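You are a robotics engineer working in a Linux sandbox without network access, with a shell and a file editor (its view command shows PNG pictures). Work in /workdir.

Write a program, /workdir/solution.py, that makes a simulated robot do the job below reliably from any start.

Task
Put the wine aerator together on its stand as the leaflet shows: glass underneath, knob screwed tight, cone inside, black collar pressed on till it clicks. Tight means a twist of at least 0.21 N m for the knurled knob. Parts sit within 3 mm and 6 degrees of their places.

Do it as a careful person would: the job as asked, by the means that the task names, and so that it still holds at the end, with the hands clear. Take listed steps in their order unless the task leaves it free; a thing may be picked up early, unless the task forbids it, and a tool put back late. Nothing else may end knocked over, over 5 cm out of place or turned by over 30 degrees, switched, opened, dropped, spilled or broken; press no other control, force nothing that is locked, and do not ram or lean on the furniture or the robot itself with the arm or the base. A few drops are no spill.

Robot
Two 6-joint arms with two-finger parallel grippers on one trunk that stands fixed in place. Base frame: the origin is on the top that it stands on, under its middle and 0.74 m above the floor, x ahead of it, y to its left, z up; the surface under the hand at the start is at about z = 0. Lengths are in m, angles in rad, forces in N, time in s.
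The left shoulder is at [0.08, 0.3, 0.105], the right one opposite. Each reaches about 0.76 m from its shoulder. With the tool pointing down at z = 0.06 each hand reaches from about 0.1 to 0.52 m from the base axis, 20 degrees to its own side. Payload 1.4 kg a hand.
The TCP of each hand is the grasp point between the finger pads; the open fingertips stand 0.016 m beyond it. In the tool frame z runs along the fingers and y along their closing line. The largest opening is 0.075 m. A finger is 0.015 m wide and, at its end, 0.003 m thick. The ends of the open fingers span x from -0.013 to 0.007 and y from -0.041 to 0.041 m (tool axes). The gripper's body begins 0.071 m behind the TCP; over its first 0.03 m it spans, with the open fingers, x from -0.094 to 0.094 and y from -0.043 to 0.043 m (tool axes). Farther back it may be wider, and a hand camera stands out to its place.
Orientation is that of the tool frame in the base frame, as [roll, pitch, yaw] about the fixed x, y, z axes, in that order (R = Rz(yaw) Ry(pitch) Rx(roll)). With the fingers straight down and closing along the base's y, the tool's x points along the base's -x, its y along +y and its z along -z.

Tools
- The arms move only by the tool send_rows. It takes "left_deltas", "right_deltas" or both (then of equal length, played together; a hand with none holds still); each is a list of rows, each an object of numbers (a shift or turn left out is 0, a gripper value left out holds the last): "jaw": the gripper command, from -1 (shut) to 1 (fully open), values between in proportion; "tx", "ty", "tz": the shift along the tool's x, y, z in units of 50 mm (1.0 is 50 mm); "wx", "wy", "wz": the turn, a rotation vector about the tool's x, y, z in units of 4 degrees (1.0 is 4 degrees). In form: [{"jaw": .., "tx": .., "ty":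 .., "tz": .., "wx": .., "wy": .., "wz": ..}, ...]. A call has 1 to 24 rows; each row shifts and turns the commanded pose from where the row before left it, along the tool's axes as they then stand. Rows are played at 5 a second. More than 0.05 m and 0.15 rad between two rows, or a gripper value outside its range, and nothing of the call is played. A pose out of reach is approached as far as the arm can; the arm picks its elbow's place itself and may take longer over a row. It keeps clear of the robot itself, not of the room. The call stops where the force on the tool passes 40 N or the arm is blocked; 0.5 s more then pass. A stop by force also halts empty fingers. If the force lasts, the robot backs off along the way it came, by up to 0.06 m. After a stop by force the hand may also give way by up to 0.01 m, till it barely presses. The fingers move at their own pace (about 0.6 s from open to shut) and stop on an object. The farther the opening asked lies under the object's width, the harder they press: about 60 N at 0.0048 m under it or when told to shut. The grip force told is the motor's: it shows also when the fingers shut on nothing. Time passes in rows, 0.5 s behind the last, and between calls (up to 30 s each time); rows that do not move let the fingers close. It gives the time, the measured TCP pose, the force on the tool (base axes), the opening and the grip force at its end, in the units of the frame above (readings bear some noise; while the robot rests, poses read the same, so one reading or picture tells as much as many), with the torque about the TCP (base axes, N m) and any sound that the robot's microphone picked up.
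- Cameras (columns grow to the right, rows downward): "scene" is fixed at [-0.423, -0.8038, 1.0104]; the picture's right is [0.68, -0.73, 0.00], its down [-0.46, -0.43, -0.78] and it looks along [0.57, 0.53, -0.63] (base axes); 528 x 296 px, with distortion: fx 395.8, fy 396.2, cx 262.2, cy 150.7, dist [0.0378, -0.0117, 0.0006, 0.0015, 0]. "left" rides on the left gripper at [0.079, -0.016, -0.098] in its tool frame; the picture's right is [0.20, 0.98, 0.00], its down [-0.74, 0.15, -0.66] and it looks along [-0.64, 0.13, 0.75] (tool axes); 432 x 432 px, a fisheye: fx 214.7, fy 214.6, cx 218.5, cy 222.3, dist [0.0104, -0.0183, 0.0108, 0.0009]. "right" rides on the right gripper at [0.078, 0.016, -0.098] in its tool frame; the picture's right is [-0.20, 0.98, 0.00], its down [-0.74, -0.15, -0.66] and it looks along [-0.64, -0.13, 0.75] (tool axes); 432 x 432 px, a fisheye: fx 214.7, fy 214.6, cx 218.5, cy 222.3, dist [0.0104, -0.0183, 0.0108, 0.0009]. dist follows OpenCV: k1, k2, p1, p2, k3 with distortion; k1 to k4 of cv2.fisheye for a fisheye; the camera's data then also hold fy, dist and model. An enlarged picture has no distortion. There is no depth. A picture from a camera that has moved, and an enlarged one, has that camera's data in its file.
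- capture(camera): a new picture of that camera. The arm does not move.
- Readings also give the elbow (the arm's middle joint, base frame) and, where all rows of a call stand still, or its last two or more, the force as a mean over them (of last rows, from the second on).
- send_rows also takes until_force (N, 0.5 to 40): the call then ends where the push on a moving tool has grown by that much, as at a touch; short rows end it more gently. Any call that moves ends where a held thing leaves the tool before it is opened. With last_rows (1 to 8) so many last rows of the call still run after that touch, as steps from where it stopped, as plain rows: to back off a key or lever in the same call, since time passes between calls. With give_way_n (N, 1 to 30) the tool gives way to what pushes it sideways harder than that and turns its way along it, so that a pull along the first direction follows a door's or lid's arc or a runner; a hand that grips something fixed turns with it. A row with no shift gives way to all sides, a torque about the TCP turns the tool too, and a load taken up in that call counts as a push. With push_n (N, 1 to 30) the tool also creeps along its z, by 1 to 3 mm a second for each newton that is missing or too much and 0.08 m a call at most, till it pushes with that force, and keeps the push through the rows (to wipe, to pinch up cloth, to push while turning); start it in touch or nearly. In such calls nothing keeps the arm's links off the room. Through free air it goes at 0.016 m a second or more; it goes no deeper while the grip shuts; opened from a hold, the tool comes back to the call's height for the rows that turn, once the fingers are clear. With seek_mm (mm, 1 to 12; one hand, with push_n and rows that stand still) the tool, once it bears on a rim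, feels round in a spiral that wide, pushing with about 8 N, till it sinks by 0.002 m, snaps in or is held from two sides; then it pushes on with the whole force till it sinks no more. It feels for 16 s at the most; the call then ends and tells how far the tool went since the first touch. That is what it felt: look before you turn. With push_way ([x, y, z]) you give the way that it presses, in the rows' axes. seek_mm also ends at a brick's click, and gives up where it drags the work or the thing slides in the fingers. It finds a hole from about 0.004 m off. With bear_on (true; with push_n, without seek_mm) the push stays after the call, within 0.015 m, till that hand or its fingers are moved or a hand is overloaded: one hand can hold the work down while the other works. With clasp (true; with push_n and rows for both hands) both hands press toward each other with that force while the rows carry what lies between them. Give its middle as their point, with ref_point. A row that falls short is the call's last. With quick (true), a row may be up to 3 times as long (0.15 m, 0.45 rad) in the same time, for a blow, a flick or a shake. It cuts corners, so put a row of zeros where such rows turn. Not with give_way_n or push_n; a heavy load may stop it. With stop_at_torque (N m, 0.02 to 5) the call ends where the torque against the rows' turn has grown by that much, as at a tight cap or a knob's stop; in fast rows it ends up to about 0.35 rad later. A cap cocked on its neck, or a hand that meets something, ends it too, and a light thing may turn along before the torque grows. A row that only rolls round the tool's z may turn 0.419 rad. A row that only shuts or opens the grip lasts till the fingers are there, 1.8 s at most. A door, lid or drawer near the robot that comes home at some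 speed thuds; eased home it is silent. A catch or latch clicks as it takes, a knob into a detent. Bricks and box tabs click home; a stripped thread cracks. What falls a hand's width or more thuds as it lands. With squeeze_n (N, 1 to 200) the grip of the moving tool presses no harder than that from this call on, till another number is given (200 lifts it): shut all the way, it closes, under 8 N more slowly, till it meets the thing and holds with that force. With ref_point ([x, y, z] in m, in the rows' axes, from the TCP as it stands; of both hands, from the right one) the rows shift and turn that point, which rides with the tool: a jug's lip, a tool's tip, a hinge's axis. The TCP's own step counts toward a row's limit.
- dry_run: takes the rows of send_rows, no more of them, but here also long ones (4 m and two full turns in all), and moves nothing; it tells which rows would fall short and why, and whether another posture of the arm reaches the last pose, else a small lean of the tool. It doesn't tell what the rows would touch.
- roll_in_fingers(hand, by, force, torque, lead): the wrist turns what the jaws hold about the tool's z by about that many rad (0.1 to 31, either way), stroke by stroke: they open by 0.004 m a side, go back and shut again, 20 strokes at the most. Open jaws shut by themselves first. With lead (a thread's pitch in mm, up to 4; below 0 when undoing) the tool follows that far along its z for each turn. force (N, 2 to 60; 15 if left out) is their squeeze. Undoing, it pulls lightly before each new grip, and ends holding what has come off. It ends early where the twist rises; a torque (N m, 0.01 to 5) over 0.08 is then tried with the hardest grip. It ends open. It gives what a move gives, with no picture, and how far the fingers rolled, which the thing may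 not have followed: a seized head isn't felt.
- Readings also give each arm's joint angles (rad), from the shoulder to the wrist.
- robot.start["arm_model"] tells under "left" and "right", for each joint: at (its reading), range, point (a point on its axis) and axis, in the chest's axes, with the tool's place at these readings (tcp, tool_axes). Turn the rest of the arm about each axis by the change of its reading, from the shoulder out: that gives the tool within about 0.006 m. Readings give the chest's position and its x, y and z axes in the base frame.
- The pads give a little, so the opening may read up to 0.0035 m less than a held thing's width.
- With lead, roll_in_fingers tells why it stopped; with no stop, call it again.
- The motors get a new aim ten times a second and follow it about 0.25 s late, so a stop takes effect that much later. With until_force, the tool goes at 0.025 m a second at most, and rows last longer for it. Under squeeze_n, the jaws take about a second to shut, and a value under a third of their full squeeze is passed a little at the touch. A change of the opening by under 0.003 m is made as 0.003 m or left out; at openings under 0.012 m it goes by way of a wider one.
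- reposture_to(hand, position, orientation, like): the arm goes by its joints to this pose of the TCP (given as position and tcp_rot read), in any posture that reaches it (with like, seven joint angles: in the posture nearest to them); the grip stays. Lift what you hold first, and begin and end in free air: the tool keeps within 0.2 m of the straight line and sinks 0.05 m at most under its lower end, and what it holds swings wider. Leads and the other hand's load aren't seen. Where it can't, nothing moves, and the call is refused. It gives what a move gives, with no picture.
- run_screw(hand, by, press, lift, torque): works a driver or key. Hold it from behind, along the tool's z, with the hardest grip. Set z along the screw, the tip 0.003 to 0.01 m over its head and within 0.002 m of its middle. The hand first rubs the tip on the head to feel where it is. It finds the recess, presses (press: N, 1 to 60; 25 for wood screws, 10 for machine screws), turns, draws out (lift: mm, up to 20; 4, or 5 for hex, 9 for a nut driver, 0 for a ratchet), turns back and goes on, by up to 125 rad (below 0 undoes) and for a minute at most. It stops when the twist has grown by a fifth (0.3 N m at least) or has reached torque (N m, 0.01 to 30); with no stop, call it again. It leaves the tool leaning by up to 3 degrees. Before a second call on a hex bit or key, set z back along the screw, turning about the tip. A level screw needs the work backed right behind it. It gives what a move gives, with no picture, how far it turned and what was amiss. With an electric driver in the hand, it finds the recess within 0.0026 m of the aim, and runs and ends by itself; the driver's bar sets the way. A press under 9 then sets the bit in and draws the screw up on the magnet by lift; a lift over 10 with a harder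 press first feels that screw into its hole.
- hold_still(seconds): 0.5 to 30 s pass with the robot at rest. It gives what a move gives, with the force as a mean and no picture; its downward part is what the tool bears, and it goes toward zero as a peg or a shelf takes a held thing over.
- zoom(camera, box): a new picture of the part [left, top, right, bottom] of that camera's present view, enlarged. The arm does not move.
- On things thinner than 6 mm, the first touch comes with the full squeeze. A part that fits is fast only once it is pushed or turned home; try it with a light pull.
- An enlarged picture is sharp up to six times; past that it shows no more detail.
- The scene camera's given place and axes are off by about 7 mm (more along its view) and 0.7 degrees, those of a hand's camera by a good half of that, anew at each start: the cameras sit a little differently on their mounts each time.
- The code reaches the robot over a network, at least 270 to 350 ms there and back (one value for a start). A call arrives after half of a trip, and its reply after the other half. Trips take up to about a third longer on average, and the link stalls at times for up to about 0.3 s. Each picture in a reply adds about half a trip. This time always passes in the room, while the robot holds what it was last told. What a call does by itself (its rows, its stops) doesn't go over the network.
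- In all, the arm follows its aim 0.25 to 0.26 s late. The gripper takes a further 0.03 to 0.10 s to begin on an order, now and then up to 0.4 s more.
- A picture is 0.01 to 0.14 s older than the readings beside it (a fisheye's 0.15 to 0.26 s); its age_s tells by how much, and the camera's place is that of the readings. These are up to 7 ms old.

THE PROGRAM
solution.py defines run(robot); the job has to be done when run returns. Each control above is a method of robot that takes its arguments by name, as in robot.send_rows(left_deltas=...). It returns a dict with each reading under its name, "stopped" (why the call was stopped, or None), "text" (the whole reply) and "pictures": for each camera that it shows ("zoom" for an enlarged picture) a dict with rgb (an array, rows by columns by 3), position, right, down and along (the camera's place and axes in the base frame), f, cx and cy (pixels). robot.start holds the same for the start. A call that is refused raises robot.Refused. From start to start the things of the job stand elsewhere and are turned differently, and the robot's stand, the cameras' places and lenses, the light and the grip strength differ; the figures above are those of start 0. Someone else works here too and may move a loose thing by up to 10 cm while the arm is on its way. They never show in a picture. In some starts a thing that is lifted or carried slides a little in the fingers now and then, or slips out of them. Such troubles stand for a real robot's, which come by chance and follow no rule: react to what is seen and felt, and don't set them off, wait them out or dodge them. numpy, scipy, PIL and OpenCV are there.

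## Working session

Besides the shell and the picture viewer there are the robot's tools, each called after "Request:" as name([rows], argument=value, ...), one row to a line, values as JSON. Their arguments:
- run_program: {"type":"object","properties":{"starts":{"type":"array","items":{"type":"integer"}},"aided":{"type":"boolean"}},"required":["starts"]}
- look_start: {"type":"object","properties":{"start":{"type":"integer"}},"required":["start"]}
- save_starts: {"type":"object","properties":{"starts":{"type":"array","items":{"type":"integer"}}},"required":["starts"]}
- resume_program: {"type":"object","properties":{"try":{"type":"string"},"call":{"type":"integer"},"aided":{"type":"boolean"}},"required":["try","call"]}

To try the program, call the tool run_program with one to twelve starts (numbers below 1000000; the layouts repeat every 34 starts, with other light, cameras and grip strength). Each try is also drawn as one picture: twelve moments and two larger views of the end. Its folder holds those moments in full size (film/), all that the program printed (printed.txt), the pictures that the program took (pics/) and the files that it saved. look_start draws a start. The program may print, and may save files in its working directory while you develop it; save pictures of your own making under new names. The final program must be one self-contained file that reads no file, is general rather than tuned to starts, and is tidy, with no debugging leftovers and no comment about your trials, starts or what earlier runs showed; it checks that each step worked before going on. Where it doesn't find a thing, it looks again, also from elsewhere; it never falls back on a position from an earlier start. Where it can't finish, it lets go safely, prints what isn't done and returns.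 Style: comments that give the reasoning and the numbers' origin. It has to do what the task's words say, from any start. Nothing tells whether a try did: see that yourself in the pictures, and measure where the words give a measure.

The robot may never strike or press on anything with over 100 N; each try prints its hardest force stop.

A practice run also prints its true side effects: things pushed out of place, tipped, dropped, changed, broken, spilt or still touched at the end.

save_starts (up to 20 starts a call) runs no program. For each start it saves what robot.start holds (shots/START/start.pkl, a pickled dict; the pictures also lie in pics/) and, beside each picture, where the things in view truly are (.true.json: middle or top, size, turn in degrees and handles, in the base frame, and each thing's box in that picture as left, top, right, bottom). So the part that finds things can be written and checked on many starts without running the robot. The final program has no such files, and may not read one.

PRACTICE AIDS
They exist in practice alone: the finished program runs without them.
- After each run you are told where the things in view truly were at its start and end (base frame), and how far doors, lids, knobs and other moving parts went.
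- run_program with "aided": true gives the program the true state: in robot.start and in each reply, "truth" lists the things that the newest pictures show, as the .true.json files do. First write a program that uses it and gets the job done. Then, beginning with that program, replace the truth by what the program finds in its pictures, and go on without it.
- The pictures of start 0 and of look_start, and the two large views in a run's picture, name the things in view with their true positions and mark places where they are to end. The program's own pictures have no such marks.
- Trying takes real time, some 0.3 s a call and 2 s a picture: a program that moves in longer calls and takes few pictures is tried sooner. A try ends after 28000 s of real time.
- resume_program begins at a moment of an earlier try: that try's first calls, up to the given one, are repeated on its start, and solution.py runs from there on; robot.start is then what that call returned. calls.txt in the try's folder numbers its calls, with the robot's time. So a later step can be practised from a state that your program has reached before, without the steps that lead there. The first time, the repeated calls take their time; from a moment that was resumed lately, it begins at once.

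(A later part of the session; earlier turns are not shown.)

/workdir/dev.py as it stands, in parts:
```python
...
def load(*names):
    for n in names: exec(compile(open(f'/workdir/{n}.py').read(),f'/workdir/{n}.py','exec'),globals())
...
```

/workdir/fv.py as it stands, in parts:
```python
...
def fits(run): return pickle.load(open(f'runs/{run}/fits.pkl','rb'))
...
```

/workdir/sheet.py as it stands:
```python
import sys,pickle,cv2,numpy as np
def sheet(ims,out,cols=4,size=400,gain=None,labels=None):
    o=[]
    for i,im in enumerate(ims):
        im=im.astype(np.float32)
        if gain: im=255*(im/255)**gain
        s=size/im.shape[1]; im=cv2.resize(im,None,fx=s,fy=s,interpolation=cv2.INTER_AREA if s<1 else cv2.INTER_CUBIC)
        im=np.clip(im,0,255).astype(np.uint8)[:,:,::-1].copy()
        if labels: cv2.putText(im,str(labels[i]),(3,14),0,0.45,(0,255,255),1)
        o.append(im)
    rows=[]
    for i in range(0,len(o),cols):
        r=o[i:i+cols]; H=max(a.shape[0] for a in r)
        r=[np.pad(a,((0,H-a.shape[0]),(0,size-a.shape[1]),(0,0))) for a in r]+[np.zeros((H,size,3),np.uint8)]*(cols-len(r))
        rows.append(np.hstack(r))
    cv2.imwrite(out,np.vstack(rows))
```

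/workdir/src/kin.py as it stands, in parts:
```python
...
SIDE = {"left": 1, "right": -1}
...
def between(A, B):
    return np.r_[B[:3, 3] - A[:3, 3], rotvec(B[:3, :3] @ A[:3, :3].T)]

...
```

```bash
cd /workdir && sed -n 740,830p runs/042_start26/log.txt | cut -c1-170
```

```text
1012 1253s cpu 205 line up arm [-0.5 -0.5  1.7] [-0.2 -0.1 -0.2]
      fit480@1014 left column q=0.29 m=0.0 n=38 move [ 0.5 -0.9  0.4 -0.1 -0.1 -0. ] vs truth [-5. -1. -1.]
      fit481@1014 left column q=0.31 m=0.0 n=38 move [ 0.4 -0.8  0.1  0.4  0.1  0. ] vs truth [-5. -2. -1.]
      fit482@1014 left arm q=0.39 m=0.1 n=606 move [ 0.1 -0.1  0.  -0.  -0.   0.1] vs truth [-5.  1. -0.]
1014 1259s cpu 205 down arm 9.0 0 [-0.2  0.2  5.7] [0.2 0.1 0.1]
      fit483@1016 left column q=0.18 m=0.0 n=67 move [-0.3 -0.9  0.4 -0.1 -0.1 -0.1] vs truth [-5. -1. -1.]
      fit484@1016 left column q=0.22 m=1.0 n=67 move [-0.  -0.6 -1.9  5.6  1.7 -0. ] vs truth [-3. -9. -4.]
      fit485@1016 left arm q=0.37 m=0.1 n=585 move [ 0.  -0.  -0.  -0.   0.1  0.1] vs truth [-6.  0. -1.]
1016 1264s cpu 206 down arm -0.5 0 [-0.2 -0.2  1. ] [-0.2 -0.1  0.1]
      fit486@1020 left arm q=0.39 m=4.1 n=521 move [ 0.4  1.9  0.3 -1.7 -0.6 -0.2] vs truth [-4.  2. -1.]
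      fit487@1020 left column q=0.15 m=0.1 n=81 move [ 0.3 -0.   0.3 -0.  -0.   0. ] vs truth [-5. -1. -1.]
      fit488@1020 left column q=0.15 m=0.0 n=81 move [-0.  -0.1  0.4  0.1 -0.5  0.4] vs truth [-6. -1. -1.]
      fit489@1021 left column q=0.22 m=0.3 n=153 move [ 0.6 -0.1  0.4 -0.  -0.1  0. ] vs truth [-5. -1. -1.]
      fit490@1021 left column q=0.16 m=0.3 n=153 move [ 1.4  0.3  1.5 -0.3 -1.2  1.9] vs truth [-5.  0.  0.]
1021 1276s cpu 207 seated? arm [ 0.4  0.2 -0.6] [-0.   1.6 -0.4]
1021 1276s cpu 208 plan knob 0.6 right False
      fit491@1027 right knob q=0.33 m=1.4 n=406 move [-3.   0.1 -3.3 -0.5  0.5  0.2] vs truth [-10.  -0.  -3.]
      fit492@1029 right knob q=0.34 m=0.6 n=507 move [-0.6  0.2 -0.1 -0.1  0.2  0. ] vs truth [-8.  0. -0.]
      fit493@1031 right knob q=0.40 m=0.4 n=525 move [-0.3  0.4  0.2 -0.2  0.   0. ] vs truth [-8.  1.  0.]
      fit494@1033 right knob q=0.38 m=0.8 n=560 move [-0.3  0.2  0.4 -0.1 -0.   0. ] vs truth [-8.  1.  0.]
      fit495@1035 right knob q=0.39 m=1.9 n=559 move [-0.6  0.3 -0.2 -0.1  0.1  0.1] vs truth [-8.  1. -0.]
      fit496@1038 right knob q=0.54 m=0.1 n=425 move [ 0.   0.  -0.5 -0.2  0.   0. ] vs truth [-7.  1.  1.]
      fit497@1041 right knob q=0.46 m=0.2 n=443 move [-0.3 -0.2 -0.3 -0.2  0.2  0. ] vs truth [-3. -2. -3.]
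      fit498@1042 right base q=0.38 m=2.9 n=692 move [ 0.4 -3.7 -3.5 -0.4  0.   0.1] vs truth [-5. -3. -3.]
      fit499@1043 right column q=0.37 m=1.2 n=283 move [-0.5  0.   0.5 -0.3 -0.2 -0.2] vs truth [-5. -0. -1.]
      fit500@1044 scene base q=0.40 m=0.2 n=782 move [-0.2  0.4  0.3 -0.1 -0.1  0. ] vs truth [-4. -1. -4.]
      fit501@1045 left base q=0.46 m=3.4 n=645 move [-1.2  3.6 -5.4  0.7  0.4 -0.1] vs truth [-6.  2. -6.]
      fit502@1047 right column q=0.20 m=1.5 n=124 move [-0.3  0.7  0.1 -0.2 -0.1  0. ] vs truth [-6.  1. -1.]
      fit503@1047 right column q=0.35 m=0.2 n=124 move [ 0.7  0.2 -1.4 -1.   1.   0.1] vs truth [-3.  2. -2.]
      fit504@1047 right knob q=0.46 m=0.2 n=267 move [ 0.2  0.1 -0.2  0.   0.  -0. ] vs truth [-4.  1.  0.]
      fit505@1048 scene column q=0.07 m=0.4 n=71 move [-2.6 -1.3  0.1 -0.3  0.8 -0. ] vs truth [-6.  2.  0.]
1048 1342s cpu 212 line up knob [ 3.4  3.4 -1.1] [-0.9  0.9  0. ]
      fit506@1050 right column q=0.33 m=0.4 n=128 move [ 0.2  0.1 -0.7  0.1 -0.1 -0. ] vs truth [-3.  1. -3.]
      fit507@1050 right knob q=0.45 m=0.0 n=235 move [ 0.1  0.  -0.   0.  -0.  -0. ] vs truth [-5.  1. -0.]
      fit508@1051 scene column q=0.10 m=1.1 n=63 move [-2.9 -1.7 -0.4 -0.2  0.8  0. ] vs truth [-6.  1. -1.]
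1051 1348s cpu 212 line up knob [0.5 0.6 0.2] [ 0.1 -0.1  0.2]
      fit509@1053 right column q=0.31 m=0.3 n=126 move [-1.9 -1.4 -0.6 -0.3  0.3 -0. ] vs truth [-5.  1. -3.]
      fit510@1053 right knob q=0.46 m=0.0 n=211 move [ 0.1  0.  -0.1 -0.   0.  -0. ] vs truth [-4.  1. -0.]
1053 1353s cpu 212 down knob 0.0 0 [3.9 1.4 8.2] [ 1.1 -1.8 -0.1]
      fit511@1055 right column q=0.32 m=0.4 n=123 move [ 0.6 -0.3 -0.3  0.1 -0.  -0. ] vs truth [-3.  1. -3.]
      fit512@1055 right knob q=0.44 m=0.0 n=248 move [ 0.1  0.  -0.1  0.   0.  -0. ] vs truth [-4.  1.  0.]
      fit513@1056 scene column q=0.10 m=0.9 n=62 move [-2.  -1.6 -1.1 -0.2  0.6  0.1] vs truth [-5.  1. -1.]
1056 1358s cpu 213 line up knob [ 0.7 -0.3  0.7] [ 0.1 -0.4  0.2]
      fit514@1058 right column q=0.31 m=0.2 n=127 move [-1.5 -0.7 -0.1 -0.2  0.2 -0.1] vs truth [-5.  1. -3.]
      fit515@1058 right knob q=0.47 m=0.0 n=215 move [ 0.1  0.  -0.  -0.1  0.1 -0. ] vs truth [-4.  2. -0.]
1058 1363s cpu 213 down knob 0.0 0 [3.3 2.2 8. ] [ 1.1 -1.7  0.1]
      fit516@1060 right column q=0.31 m=0.1 n=120 move [ 0.1  0.1 -0.4  0.1 -0.   0. ] vs truth [-3.  2. -3.]
      fit517@1060 right knob q=0.45 m=0.0 n=255 move [-0.   0.   0.1 -0.  -0.   0. ] vs truth [-5.  2. -0.]
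      fit518@1061 scene column q=0.07 m=0.8 n=60 move [-1.6 -1.5 -1.2 -0.2  0.5  0.1] vs truth [-5.  1. -1.]
1061 1368s cpu 213 line up knob [ 1.3 -1.4  0.2] [-0.  -0.2 -0.2]
      fit519@1063 right column q=0.35 m=0.6 n=132 move [ 0.3 -0.3 -0.1  0.1  0.1  0. ] vs truth [-3.  1. -3.]
      fit520@1063 right knob q=0.47 m=0.0 n=262 move [-0. -0.  0. -0. -0.  0.] vs truth [-5.  1.  0.]
      fit521@1064 scene column q=0.07 m=1.0 n=63 move [-1.7 -1.7 -1.4 -0.2  0.5  0.1] vs truth [-5.  1. -2.]
1064 1372s cpu 214 line up knob [-0.  -0.5 -0.7] [-0.1  0.1  0. ]
      fit522@1066 right column q=0.29 m=0.2 n=123 move [-1.3 -0.5 -0.2 -0.2  0.1  0. ] vs truth [-5.  1. -3.]
      fit523@1066 right column q=0.35 m=0.2 n=123 move [-1.8  0.9  0.9  0.3  0.7 -1.8] vs truth [-4.  2. -2.]
      fit524@1066 right knob q=0.45 m=0.0 n=219 move [-0.  -0.1 -0.  -0.1  0.  -0. ] vs truth [-4.  1. -0.]
1066 1378s cpu 214 down knob 0.0 0 [2.8 1.6 8.2] [ 1.2 -1.6 -0.2]
      fit525@1068 right column q=0.30 m=0.2 n=142 move [-0.1  0.7  0.   0.1 -0.   0.1] vs truth [-4.  2. -3.]
      fit526@1068 right column q=0.30 m=0.0 n=142 move [ 0.6  1.   0.1  0.2 -0.4  0.3] vs truth [-3.  2. -2.]
      fit527@1068 right knob q=0.45 m=0.0 n=249 move [ 0. -0. -0. -0.  0. -0.] vs truth [-4.  1.  0.]
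      fit528@1069 scene column q=0.10 m=1.4 n=71 move [-1.6 -1.8 -1.4 -0.1  0.4  0.1] vs truth [-5.  1. -1.]
1069 1383s cpu 215 line up knob [-1.3  1.  -0.4] [0.1 0.1 0.1]
      fit529@1071 right column q=0.33 m=0.9 n=141 move [ 0.3 -0.3 -0.   0.1  0.1  0. ] vs truth [-3.  1. -3.]
      fit530@1071 right knob q=0.45 m=0.0 n=255 move [ 0.  0. -0. -0.  0. -0.] vs truth [-4.  1.  0.]
      fit531@1072 scene column q=0.07 m=0.9 n=67 move [-1.3 -1.5 -1.4 -0.1  0.4  0.1] vs truth [-5.  1. -2.]
1072 1388s cpu 215 line up knob [-1.2 -0.5  0.5] [-0.1  0.3  0.1]
      fit532@1074 right column q=0.33 m=0.2 n=120 move [ 0.2 -0.1 -0.2  0.1 -0.  -0. ] vs truth [-3.  1. -3.]
      fit533@1074 right knob q=0.45 m=0.0 n=262 move [-0. -0.  0. -0. -0. -0.] vs truth [-4.  1.  0.]
1074 1393s cpu 216 line up knob [0.9 0.4 1.4] [ 0.1 -0.1 -0.2]
      fit534@1076 right column q=0.34 m=0.0 n=138 move [ 0.2  0.2 -0.1  0.  -0.   0.1] vs truth [-3.  2. -3.]
      fit535@1076 right knob q=0.44 m=0.0 n=261 move [ 0. -0.  0.  0. -0. -0.] vs truth [-5.  1. -0.]
1076 1397s cpu 216 line up knob [ 0.1 -0.2 -0.2] [ 0.  -0.  -0.1]
      fit536@1078 right column q=0.35 m=0.2 n=129 move [ 0.8  1.1 -0.   0.2  0.  -0. ] vs truth [-2.  2. -3.]
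      fit537@1078 right knob q=0.45 m=0.0 n=216 move [ 0.  0. -0. -0.  0. -0.] vs truth [-6.  1. -1.]
1078 1402s cpu 216 down knob 0.0 0 [0.8 0.9 7.9] [ 0.8 -1.2  0.1]
      fit538@1080 right column q=0.35 m=0.1 n=125 move [ 0.1  0.2 -0.1  0.2  0.   0. ] vs truth [-3.  2. -3.]
      fit539@1080 right knob q=0.46 m=0.0 n=258 move [ 0. -0.  0. -0.  0. -0.] vs truth [-5.  1.  0.]
      fit540@1081 scene column q=0.08 m=1.7 n=61 move [-1.5 -2.  -2.1 -0.2  0.4  0.1] vs truth [-5.  1. -2.]
1081 1407s cpu 217 line up knob [ 0.9 -0.5  0.5] [-0.2 -0.2  0.1]
      fit541@1083 right column q=0.34 m=0.2 n=125 move [ 0.   0.1 -0.1  0.2  0.   0. ] vs truth [-3.  2. -3.]
      fit542@1083 right knob q=0.44 m=0.0 n=265 move [-0.1  0.   0.   0.   0.   0. ] vs truth [-5.  2.  0.]
      fit543@1084 scene column q=0.06 m=1.5 n=61 move [-1.5 -2.  -2.  -0.2  0.4  0.1] vs truth [-5.  1. -2.]
1084 1411s cpu 217 line up knob [0.2 0.2 0.2] [ 0.1 -0.3 -0. ]
      fit544@1086 right column q=0.33 m=0.2 n=123 move [0.5 1.4 0.1 0.3 0.  0. ] vs truth [-3.  3. -3.]
      fit545@1086 right knob q=0.47 m=0.0 n=218 move [ 0.  -0.  -0.  -0.1  0.1 -0. ] vs truth [-5.  1. -1.]
1086 1417s cpu 217 down knob 0.0 0 [1.3 1.1 7.9] [ 0.7 -1.4  0. ]
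      fit546@1088 right column q=0.34 m=0.0 n=139 move [ 0.1  0.3 -0.   0.1 -0.   0. ] vs truth [-3.  2. -3.]
      fit547@1088 right knob q=0.44 m=0.0 n=252 move [-0.  -0.  -0.  -0.   0.1 -0. ] vs truth [-5.  1. -0.]
      fit548@1089 scene column q=0.07 m=1.7 n=68 move [-1.4 -2.1 -2.1 -0.1  0.4  0.1] vs truth [-5.  1. -2.]
1089 1422s cpu 218 line up knob [-1.2 -0.5 -0.2] [-0.1  0.2 -0.1]
```

```bash
cd /workdir && grep -n "down knob\|Trouble\|MOVED\|plan \|seated" runs/042_start26/log.txt | cut -c1-150 | tail -75; export OMP_NUM_THREADS=1 OPENBLAS_NUM_THREADS=1; timeout 300 python fv.py c3 042_start26 499 502 503 506 509 p509
```

```text
306:Trouble: not found: cone
430:705  570s cpu 146 plan dish 1.2 left False
432:   MOVED 712 dish [0.378, 0.264, 0.009] -> [0.388, 0.319, 0.009] -62.0 -60.0 tilt 0
437:Trouble: the dish is not where it was
448:729  619s cpu 150 plan dish 2.2 left False
483:765  705s cpu 158 seated? dish [-0.3 -0.2 -0.1] [-0.  -0.1  0. ]
484:765  705s cpu 158 plan glass 1.4 right False
532:809  811s cpu 166 seated? glass [-1.2 -2.   0.2] [-0.7 -0.4 -0. ]
533:809  811s cpu 167 plan glass 0.7 left False
591:Trouble: the glass can't be lined up with its seat
592:855  914s cpu 176 plan glass 1.1 left False
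644:889  979s cpu 184 seated? glass [-0.9 -0.4  0.2] [-0.2  0.5  0. ]
645:889  979s cpu 184 plan column 6.4 right False
653:Trouble: the right arm stopped: stopped in row 4 (right hand): the held thing left the tool; the commanded pose is now the measured one
671:921 1028s cpu 192 plan column 7.8 left True
678:942 1101s cpu 193 plan column 4.1 left False
720:986 1199s cpu 200 seated? column [ 0.  -0.  -0.7] [-0.   0.1  1. ]
721:986 1199s cpu 201 plan arm 2.5 left False
754:1021 1276s cpu 207 seated? arm [ 0.4  0.2 -0.6] [-0.   1.6 -0.4]
755:1021 1276s cpu 208 plan knob 0.6 right False
778:1053 1353s cpu 212 down knob 0.0 0 [3.9 1.4 8.2] [ 1.1 -1.8 -0.1]
785:1058 1363s cpu 213 down knob 0.0 0 [3.3 2.2 8. ] [ 1.1 -1.7  0.1]
797:1066 1378s cpu 214 down knob 0.0 0 [2.8 1.6 8.2] [ 1.2 -1.6 -0.2]
815:1078 1402s cpu 216 down knob 0.0 0 [0.8 0.9 7.9] [ 0.8 -1.2  0.1]
826:1086 1417s cpu 217 down knob 0.0 0 [1.3 1.1 7.9] [ 0.7 -1.4  0. ]
837:1094 1432s cpu 218 down knob 0.0 0 [1.5 0.8 7.9] [ 0.8 -1.2 -0.1]
848:1102 1447s cpu 219 down knob 0.0 0 [1.6 0.9 7.9] [ 0.9 -1.5 -0. ]
859:1110 1462s cpu 220 down knob 0.0 0 [1.9 1.1 8. ] [ 0.8 -1.4  0.1]
860:Trouble: the knob stands on the rim of its seat
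861:1111 1467s cpu 221 plan knob 0.9 right False
878:1125 1489s cpu 223 down knob 0.0 0 [2.9 1.3 8. ] [ 0.9 -1.4 -0.2]
886:1130 1500s cpu 224 down knob 0.0 0 [1.9 1.2 8. ] [ 1.  -1.4  0.1]
904:1142 1523s cpu 226 down knob 0.0 0 [2.8 0.8 8.1] [ 0.8 -1.5  0.1]
915:1150 1538s cpu 227 down knob 0.0 0 [2.  0.8 8. ] [ 0.8 -1.3  0.1]
922:1155 1549s cpu 228 down knob 0.0 0 [2.1 1.1 8. ] [ 0.8 -1.3  0. ]
929:1160 1559s cpu 229 down knob 0.0 0 [1.7 0.2 8.1] [ 0.6 -1.3  0.1]
936:1165 1569s cpu 230 down knob 0.0 0 [1.7 0.6 8.1] [ 0.8 -1.4  0.1]
944:1170 1579s cpu 230 down knob 0.0 0 [2.3 1.2 8.1] [ 0.8 -1.2  0.1]
945:Trouble: the knob stands on the rim of its seat
948:1179 1611s cpu 232 plan knob 0.5 right False
976:1208 1673s cpu 237 down knob 0.0 0 [5.1 2.8 5.5] [ 0.2 -1.1  1.4]
979:1210 1678s cpu 238 down knob 5.5 1.5 [3.5 2.  6.6] [-0.  -0.6  0.1]
982:1212 1683s cpu 238 down knob 6.6 3 [3.2 1.9 6.7] [ 0.1 -0.6 -0.1]
999:1222 1703s cpu 240 down knob 0.0 0 [2.2 1.2 6.2] [ 0.8 -1.  -0.1]
1002:1224 1708s cpu 240 down knob 6.2 1.5 [1.4 0.7 6.6] [ 0.  -0.2 -0. ]
1005:1226 1712s cpu 241 down knob 6.6 3 [1.1 0.6 6.7] [-0.1 -0.1  0.2]
1022:1236 1733s cpu 243 down knob 0.0 0 [0.5 0.2 2. ] [ 0.1 -0.1 -0. ]
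1025:1238 1737s cpu 243 down knob -0.5 0 [-0.3 -0.4  0.6] [ 0.3 -0.5  0. ]
1028:1242 1748s cpu 244 seated? knob [-0.3  0.  -0.3] [-0.4 -0.4  0. ]
1223:1465 2369s cpu 269 plan body 0.6 left False
1257:1507 2474s cpu 275 seated? body [-0.1 -0.3 -0.1] [-0.1  0.6  0. ]
1258:Trouble: no way is found to bring the cone to its place
1259:Trouble: no way is found to bring the cone to its place
1260:Trouble: no way is found to bring the cone to its place
1261:Trouble: no way is found to bring the cone to its place
```

View /workdir/tmp/a.png

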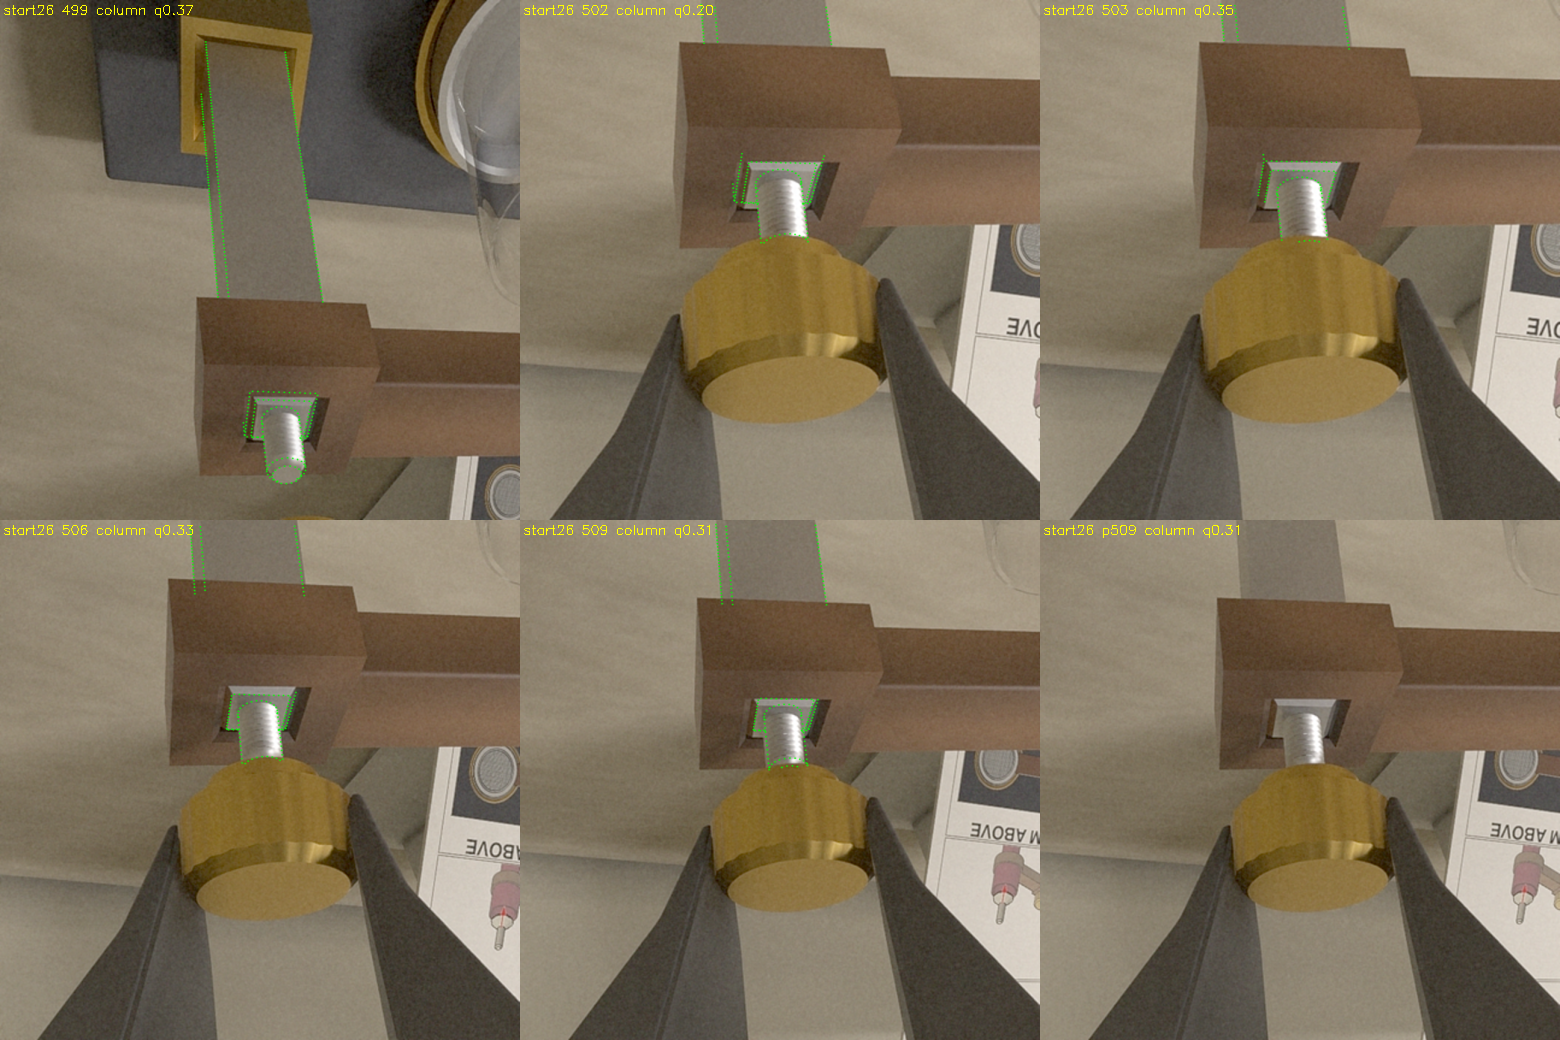

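```bash
cd /workdir && cat > t39.py <<'E'
from dev import *
import glob,collections
rows=collections.defaultdict(list)
for p in sorted(glob.glob('runs/04[02]_*/fits.pkl')):
    F=pickle.load(open(p,'rb'))
    for i,(a,b) in enumerate(zip(F,F[1:])):
        if a['call']==b['call'] and a['name']==b['name'] and np.allclose(a['T0'],b['T0']) and a['name'] in a['parent']:
            par=a['parent'][a['name']]; kind='held' if par in SIDE else 'table' if par is None else 'seated'
            q1=a['q']*(a['m']<30); q2=b['q']*(b['m']<30)
            acc=q2>1.25*max(q1,.17)
            d=between(a['T'],b['T']); d0=between(b['T0'],b['T'])
            tilt=lambda T:np.degrees(np.arccos(np.clip(T[2,2],-1,1)))
            t=b['truth'].get(b['name'],{}).get('tilt')
            rows[kind].append((acc,p.split('/')[1],i+1,b['call'],b['view']['camera'],b['name'],round(q1,2),round(q2,2),b['n'],round(np.linalg.norm(d0[:3])*1000,1),round(np.degrees(np.linalg.norm(d0[3:])),1),round(tilt(b['T'])),t))
for k,r in rows.items():
    print(k,len(r),'accepted',sum(x[0] for x in r))
for k in ('seated',):
    for x in rows[k]:
        if x[0] and (x[10]>3 or x[9]>4): print(*x[1:])
print()
for x in rows['held']:
    if x[0]: print(*x[1:])
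E
export OMP_NUM_THREADS=1 OPENBLAS_NUM_THREADS=1; timeout 500 python t39.py
```

```text
held 149 accepted 23
seated 484 accepted 94
table 133 accepted 2
040_start15 177 261 right column 0.2 0.7 34 5.1 2.6 2 0
040_start18 383 489 right column 0.22 0.5 126 2.8 9.0 1 0
040_start18 390 497 right arm 0.15 0.29 284 0.6 4.4 2 0
040_start18 410 514 right arm 0.28 0.35 285 6.3 3.2 0 0
042_start27 249 358 right column 0.13 0.24 82 4.5 1.6 2 0
042_start35 323 433 left arm 0.27 0.38 665 3.2 9.7 5 2
042_start35 325 433 left column 0.11 0.36 88 3.5 5.3 4 0
042_start35 327 436 left knob 0.17 0.28 213 12.3 4.3 1 0
042_start35 329 436 left arm 0.0 0.33 302 4.5 12.5 2 2
042_start47 99 171 left glass 0.21 0.39 419 11.0 13.8 13 0
042_start47 107 176 right glass 0.04 0.22 31 18.9 4.0 16 0
042_start47 114 188 right glass 0.07 0.37 265 23.0 14.4 1 0
042_start47 117 190 right glass 0.05 0.26 320 12.0 13.1 12 12

040_start12 74 137 left glass 0.3 0.39 273 0.7 1.6 2 0
040_start14 76 139 right glass 0.28 0.37 493 9.4 0.2 0 0
040_start14 358 548 right body 0.29 0.37 182 1.4 0.6 0 0
040_start14 402 614 right collar 0.27 0.34 364 1.1 0.6 1 0
040_start15 474 650 left collar 0.26 0.6 170 5.1 0.7 1 1
040_start15 479 654 left collar 0.29 0.4 231 1.6 0.8 0 1
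040_start18 462 585 right cone 0.29 0.38 49 0.7 1.2 2 1
040_start19 408 631 right collar 0.28 0.35 278 1.0 0.7 0 1
040_start20 463 626 right collar 0.27 0.37 271 1.3 2.9 2 0
040_start20 470 630 right collar 0.25 0.32 319 0.7 1.4 2 2
040_start21 100 158 right glass 0.29 0.41 229 2.8 1.3 2 1
040_start22 114 174 left glass 0.19 0.25 197 0.7 1.5 1 0
042_start24 66 136 left glass 0.07 0.23 397 24.1 19.8 20 20
042_start24 108 180 left column 0.25 0.34 210 2.5 0.7 4 3
042_start26 342 838 left glass 0.12 0.26 184 13.1 4.6 5 3
042_start26 363 852 left glass 0.22 0.29 290 5.4 5.2 6 1
042_start26 368 857 left glass 0.17 0.24 385 10.2 6.8 9 9
042_start28 143 257 right glass 0.23 0.29 199 1.5 1.1 1 0
042_start32 464 680 left collar 0.26 0.52 138 2.5 0.8 2 1
042_start35 141 218 right glass 0.29 0.38 251 0.7 2.3 2 0
042_start35 178 254 left column 0.21 0.31 173 5.1 1.3 91 90
042_start35 180 258 left column 0.19 0.24 177 3.9 1.2 1 2
042_start35 751 868 left cone 0.28 0.55 47 4.0 4.3 5 1
```

```bash
cd /workdir && sed -n 484,644p runs/042_start26/log.txt | grep -v "scene\|dish q" | cut -c1-150
```

```text
765  705s cpu 158 plan glass 1.4 right False
      fit278@772 right glass q=0.21 m=1.5 n=345 move [-2.4  0.7 -5.  -0.4  0.6  0.1] vs truth [-10.   1.  -5.]
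      fit279@772 right glass q=0.21 m=1.4 n=345 move [-2.4  0.7 -5.  -0.4  0.6  0.1] vs truth [-10.   1.  -5.]
      fit280@774 right glass q=0.21 m=4.1 n=424 move [ 0.7  2.2 -0.2 -0.   0.1  0.1] vs truth [-7.  3. -0.]
      fit281@774 right glass q=0.21 m=0.1 n=424 move [ 0.7  2.2 -0.2 -0.   0.1  0. ] vs truth [-7.  3. -0.]
      fit282@776 right glass q=0.23 m=0.4 n=431 move [-0.1  0.2  0.4 -0.2  0.2  0. ] vs truth [-7.  1.  0.]
      fit283@776 right glass q=0.23 m=0.3 n=431 move [-0.1  0.2  0.4 -0.2  0.2 -0. ] vs truth [-7.  1.  0.]
      fit284@778 right glass q=0.22 m=0.9 n=453 move [ 0.  -0.6  0.4 -0.2  0.1 -0. ] vs truth [-7.  1.  0.]
      fit285@778 right glass q=0.23 m=0.4 n=453 move [ 0.1 -0.6  0.3 -0.2  0.1  0. ] vs truth [-7.  1.  0.]
      fit286@780 right glass q=0.22 m=0.2 n=455 move [-0.2  0.1  0.  -0.1  0.1  0. ] vs truth [-7.  1. -0.]
      fit287@780 right glass q=0.22 m=0.1 n=455 move [-0.2  0.1  0.  -0.1  0.1  0. ] vs truth [-7.  1. -0.]
      fit288@783 right glass q=0.27 m=2.0 n=361 move [ 1.4 -0.2  1.8 -0.2 -0.1  0. ] vs truth [-7.  1. -1.]
      fit289@783 right glass q=0.27 m=0.3 n=361 move [ 1.4 -0.2  1.8 -0.2 -0.1  0. ] vs truth [-7.  1. -1.]
      fit290@786 right glass q=0.25 m=0.1 n=372 move [ 0.2  0.   0.1 -0.2 -0.1  0. ] vs truth [-6.  1.  1.]
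      fit291@786 right glass q=0.25 m=0.0 n=372 move [ 0.2  0.   0.1 -0.2 -0.1  0. ] vs truth [-6.  1.  1.]
      fit292@787 right base q=0.43 m=0.2 n=749 move [-0.5  0.1  0.   0.2  0.1 -0.3] vs truth [-7.  0.  1.]
      fit295@790 left base q=0.49 m=0.6 n=289 move [ 1.7  1.8 -1.8  0.1  0.1  0.2] vs truth [-5. -1. -2.]
      fit297@792 right glass q=0.32 m=0.7 n=249 move [ 0.   0.1  0.3  0.5 -0.4 -0. ] vs truth [-6. -0.  1.]
793  775s cpu 163 line up glass [1.2 0.8 0.1] [-0.1  0.3 -0.2]
      fit301@795 right glass q=0.34 m=0.2 n=255 move [ 0.   0.1  0.1  0.3 -0.2 -0. ] vs truth [-7.  0.  1.]
796  779s cpu 164 line up glass [0.8 0.6 1.2] [ 0.1  0.1 -0.1]
      fit305@798 right glass q=0.28 m=0.2 n=254 move [-0.1 -0.  -0.1  0.1  0.3  0. ] vs truth [-6.  0.  1.]
      fit306@798 right glass q=0.28 m=0.0 n=254 move [-0.1 -0.  -0.1  0.   0.4 -0. ] vs truth [-6.  0.  1.]
798  784s cpu 164 line up glass [ 0.3 -0.6 -0.1] [-0.1 -0.1 -0.1]
      fit308@800 right glass q=0.24 m=0.0 n=186 move [-0.1 -0.1 -0.   0.   0.   0. ] vs truth [-7. -0.  1.]
      fit309@800 right glass q=0.25 m=5.3 n=186 move [-1.6 -1.2  9.4 -0.6  0.9  0. ] vs truth [-8. -1. 11.]
800  790s cpu 165 down glass 7.0 0 [ 0.1 -0.9  7.5] [-0.1  0.1  0.1]
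      fit311@802 right glass q=0.29 m=0.0 n=169 move [-0.1  0.   0.   0.1 -0.1 -0. ] vs truth [-7.  0.  1.]
      fit312@802 right glass q=0.30 m=1.8 n=169 move [-0.5 -0.4  5.2  0.5 -0.9 -0. ] vs truth [-8. -1.  6.]
802  794s cpu 165 down glass -0.5 0 [2.2 1.5 1.3] [ 0.4 -0.4  0.2]
      fit314@804 right glass q=0.29 m=0.7 n=186 move [-0.2  0.  -0.5  0.1  0.3  0. ] vs truth [-6. -0.  0.]
      fit315@804 right glass q=0.32 m=0.1 n=186 move [ 0.2  0.2 -1.   0.4 -0.3 -0. ] vs truth [-6. -0. -0.]
805  799s cpu 166 line up glass [0.5 0.3 0.5] [-0.  -0.3 -0.1]
      fit317@809 right glass q=0.33 m=1.5 n=375 move [ 2.2 -1.1 -0.1  0.6 -0.7 -0.1] vs truth [-7. -0. -0.]
809  811s cpu 166 seated? glass [-1.2 -2.   0.2] [-0.7 -0.4 -0. ]
809  811s cpu 167 plan glass 0.7 left False
      fit319@815 left glass q=0.27 m=1.7 n=361 move [-0.7 -1.3 -0.5 -0.9  0.4  0. ] vs truth [-8. -2. -1.]
      fit320@815 left glass q=0.37 m=0.3 n=361 move [-0.1 -2.4 -0.5 -2.1 -0.2  0.1] vs truth [-8. -2. -1.]
      fit321@815 left base q=0.43 m=0.4 n=947 move [-0.9  0.2 -0.3 -0.1  0.2 -0.2] vs truth [-7. -2.  0.]
      fit322@817 left glass q=0.40 m=0.1 n=386 move [ 0.  -0.2 -0.4 -0.1  0.1 -0. ] vs truth [-7. -2. -1.]
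      fit323@819 left glass q=0.31 m=0.5 n=405 move [-0.4 -0.4 -0.1  0.3  0.1 -0. ] vs truth [-7. -2. -0.]
      fit324@821 left glass q=0.33 m=0.3 n=420 move [-0.  -0.2  0.1  0.2  0.1 -0. ] vs truth [-7. -2. -0.]
      fit325@824 left glass q=0.30 m=1.0 n=374 move [ 0.1  0.1  0.6  1.4  0.6 -0. ] vs truth [-6. -2.  1.]
      fit326@824 left glass q=0.26 m=0.6 n=374 move [ 0.5 -0.2 -0.1  1.4  1.6 -0. ] vs truth [-5. -3.  0.]
      fit327@826 left glass q=0.31 m=0.7 n=381 move [ 0.1 -0.1  0.  -0.4  0.4  0. ] vs truth [-6. -2.  0.]
      fit328@827 left base q=0.46 m=0.3 n=838 move [ 0.2 -0.4  0.3 -0.2  0.1  0.2] vs truth [-6. -2.  1.]
      fit331@830 right base q=0.38 m=2.0 n=450 move [ 0.9  3.6  1.8  0.6  0.4 -0. ] vs truth [-4.  4.  0.]
      fit333@832 left glass q=0.34 m=0.5 n=277 move [-0.2  0.3  0.5  0.2  0.4  0. ] vs truth [-6. -1.  1.]
      fit336@834 right glass q=0.48 m=0.6 n=70 move [ 1.5  0.6 -1.2 -0.  -0.1  0.1] vs truth [-3.  1. -3.]
834  867s cpu 171 line up glass [-0.   0.1 -1.3] [-0.1  0.1  0.1]
      fit338@836 left glass q=0.29 m=0.5 n=246 move [-0.3  0.2  0.5 -0.3 -0.  -0. ] vs truth [-7. -1.  1.]
      fit339@836 left glass q=0.34 m=0.2 n=246 move [ 0.1 -0.1  0.4 -1.1 -1.1  0. ] vs truth [-7. -0.  1.]
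836  873s cpu 171 down glass 7.0 0 [ 0.5 -0.6  8.7] [-0.1 -0.1 -0.1]
      fit341@838 left glass q=0.12 m=0.6 n=184 move [ 0.3 -0.7 -0.4 -0.2  0.1  0. ] vs truth [-6. -2. -3.]
      fit342@838 left glass q=0.26 m=11.4 n=184 move [ 0.2 -0.3 13.1 -3.6 -3.   0. ] vs truth [-8.  1. 10.]
838  878s cpu 172 down glass -0.5 0 [ 1.3 -1.4 13.9] [-3.6 -3.1 -0.2]
      fit344@840 left glass q=0.20 m=1.4 n=270 move [-0.4  0.6  1.2  0.  -0.4  0. ] vs truth [-8.  2. 10.]
      fit345@840 left glass q=0.24 m=0.4 n=270 move [-0.9  1.1  2.4  0.9  0.7 -0. ] vs truth [-7.  2. 11.]
      fit348@842 right glass q=0.17 m=4.4 n=60 move [ 1.4 -2.  -1.5 -0.1 -0.2 -0.4] vs truth [-4.  1.  6.]
842  883s cpu 173 line up glass [-2.   1.4 -8. ] [ 0.5  0.6 -0. ]
      fit350@844 left glass q=0.21 m=0.7 n=286 move [-0.3  0.5  0.8  0.2 -0.1  0. ] vs truth [-8.  2. 10.]
      fit351@844 left glass q=0.27 m=2.2 n=286 move [-1.   1.3  6.1  0.8  0.7 -0. ] vs truth [-8.  2. 15.]
      fit354@846 right glass q=0.13 m=4.9 n=58 move [ 1.6 -1.8 -1.5  0.  -0.1 -0.5] vs truth [-4.  1.  6.]
846  889s cpu 174 line up glass [-1.8  1.5 -8.1] [ 0.9  0.6 -0. ]
      fit356@848 left glass q=0.21 m=0.3 n=289 move [-0.2  0.4  0.5  0.1 -0.   0. ] vs truth [-8.  2. 10.]
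      fit357@848 left glass q=0.25 m=1.7 n=289 move [-0.8  1.   5.3  0.3  0.3 -0. ] vs truth [-8.  2. 15.]
848  895s cpu 174 line up glass [-1.7  1.4 -8.1] [0.8 0.8 0. ]
      fit359@850 left glass q=0.22 m=0.2 n=288 move [-0.2  0.2  0.4  0.2  0.  -0. ] vs truth [-8.  2. 10.]
      fit360@850 left glass q=0.24 m=0.5 n=288 move [-0.2  0.4  2.6 -0.3 -0.6  0. ] vs truth [-8.  2. 12.]
850  900s cpu 175 line up glass [-1.9  1.2 -8.3] [ 0.8  0.6 -0.1]
      fit362@852 left glass q=0.22 m=0.1 n=290 move [-0.1  0.2  0.2  0.2 -0.   0. ] vs truth [-8.  2. 10.]
      fit363@852 left glass q=0.29 m=1.9 n=290 move [ 4.2 -3.  -1.4 -2.8 -4.3  0.1] vs truth [-6.  1.  8.]
852  904s cpu 176 line up glass [-5.6  4.2 -6.8] [ 3.7  4.9 -0. ]
      fit365@854 left glass q=0.26 m=0.1 n=210 move [ 0.2  0.  -0.1  0.2 -0.2  0. ] vs truth [-6. -0.  8.]
      fit366@854 left glass q=0.27 m=0.6 n=210 move [ 2.  -1.3 -1.7 -1.2 -2.2  0. ] vs truth [-5. -1.  7.]
854  909s cpu 176 line up glass [-5.8  4.2 -7.7] [ 1.2  1.6 -0. ]
Trouble: the glass can't be lined up with its seat
855  914s cpu 176 plan glass 1.1 left False
      fit367@857 left glass q=0.17 m=1.3 n=385 move [ 0.4 -0.4 -0.2 -1.1 -1.2 -0. ] vs truth [-6. -1. 10.]
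      fit368@857 left glass q=0.24 m=6.5 n=385 move [-4.7  3.4 -8.4  4.4  5.3  0.1] vs truth [-7. -1.  1.]
      fit369@858 left base q=0.49 m=0.7 n=802 move [-0.7 -0.3  0.9 -0.1 -0.1 -0.1] vs truth [-7. -1.  2.]
      fit372@861 right base q=0.37 m=1.5 n=492 move [-0.5  0.1 -0.3  0.1  0.4 -0. ] vs truth [-5.  1. -2.]
      fit374@863 left glass q=0.25 m=0.5 n=228 move [ 0.1 -0.5 -0.  -0.5  0.1  0. ] vs truth [-7. -0.  0.]
      fit375@863 left glass q=0.31 m=7.6 n=228 move [-0.5  0.4 11.2 -1.2 -0.8  0. ] vs truth [-8.  1. 12.]
      fit378@865 right glass q=0.48 m=0.5 n=47 move [ 1.6  0.1 -1.5  0.2 -0.  -0. ] vs truth [-3.  1. -4.]
865  926s cpu 179 line up glass [ 3.2 -3.1  8.1] [-1. -1.  0.]
      fit380@867 left glass q=0.26 m=1.0 n=308 move [-0.1 -0.1  0.8 -0.3  0.1  0. ] vs truth [-6. -0.  2.]
      fit381@867 left glass q=0.31 m=3.0 n=308 move [-0.3  0.4  6.9 -0.9 -0.8  0. ] vs truth [-7.  1.  8.]
      fit384@869 right glass q=0.55 m=0.3 n=77 move [ 1.2  0.3 -1.3  0.3  0.1  0. ] vs truth [-3.  1. -3.]
869  932s cpu 180 line up glass [ 4.5 -4.1  2.4] [-0.9 -1.   0. ]
      fit386@871 left glass q=0.38 m=0.4 n=293 move [-0.1  0.1  0.4 -0.3 -0.2  0. ] vs truth [-7.  1.  1.]
871  938s cpu 180 line up glass [ 1.5 -1.  -0.3] [ 0.2 -0.1  0.1]
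      fit388@873 left glass q=0.31 m=0.2 n=294 move [-0.1  0.2  0.3 -0.2 -0.2  0. ] vs truth [-7. -1.  1.]
873  942s cpu 180 line up glass [ 1.7 -1.2  0.9] [-0.3 -0.3  0. ]
      fit390@875 left glass q=0.40 m=0.3 n=293 move [-0.  -0.   0.1 -0.4 -0.3  0. ] vs truth [-7.  0.  1.]
875  947s cpu 181 line up glass [ 0.6 -0.6  0.3] [ 0.2  0.  -0. ]
      fit392@877 left glass q=0.29 m=0.2 n=251 move [-0.1  0.2  0.3 -0.2 -0.1 -0. ] vs truth [-7.  0.  2.]
      fit393@877 left glass q=0.31 m=0.1 n=251 move [ 0.1 -0.   0.2 -0.6 -0.7  0. ] vs truth [-7.  0.  1.]
877  952s cpu 181 down glass 7.0 0 [ 0.9 -0.2  8.8] [-0.1 -0.1  0.1]
      fit395@879 left glass q=0.24 m=0.2 n=197 move [-0.1  0.1  0.3 -0.3 -0.1  0. ] vs truth [-7. -1.  1.]
      fit396@879 left glass q=0.19 m=7.8 n=197 move [ 4.7 -3.   9.9 -3.2 -3.7 -0. ] vs truth [-5. -2. 11.]
879  957s cpu 182 down glass 8.8 1.5 [-1.1  2.6  4.3] [ 0.7  0.6 -0. ]
      fit398@881 left glass q=0.25 m=0.1 n=218 move [-0.2  0.   0.1 -0.2  0.1 -0. ] vs truth [-7.  1.  1.]
      fit399@881 left glass q=0.24 m=0.2 n=218 move [-0.6  0.3 -0.8  0.6  1.  -0. ] vs truth [-6.  1.  1.]
881  962s cpu 182 down glass -0.5 0 [ 1.8 -1.9  1.8] [-0.5 -0.3 -0. ]
      fit401@883 left glass q=0.27 m=0.2 n=217 move [-0.   0.1  0.3 -0.2 -0.1  0. ] vs truth [-7. -0.  2.]
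      fit402@883 left glass q=0.27 m=0.0 n=217 move [-0.   0.1  0.3 -0.2 -0.2  0. ] vs truth [-7.  0.  2.]
      fit405@885 right glass q=0.38 m=0.2 n=45 move [ 1.3  0.3 -1.7  0.3  0.1  0. ] vs truth [-4.  1. -4.]
885  966s cpu 183 line up glass [-0.3 -0.5  1. ] [ 0.   0.1 -0.1]
      fit406@889 left glass q=0.29 m=0.5 n=392 move [ 1.  -0.1 -0.1 -0.5 -0.4  0. ] vs truth [-6.  0. -1.]
      fit407@889 left glass q=0.32 m=0.1 n=392 move [ 1.5 -0.7 -0.  -1.4 -1.1 -0.3] vs truth [-6.  0. -1.]
889  979s cpu 184 seated? glass [-0.9 -0.4  0.2] [-0.2  0.5  0. ]
```

```bash
cd /workdir && export OMP_NUM_THREADS=1 OPENBLAS_NUM_THREADS=1; timeout 300 python fv.py c3 042_start26 p341 341 342 p374 374 375 p317 317 p290
```

```text
(no output)
```

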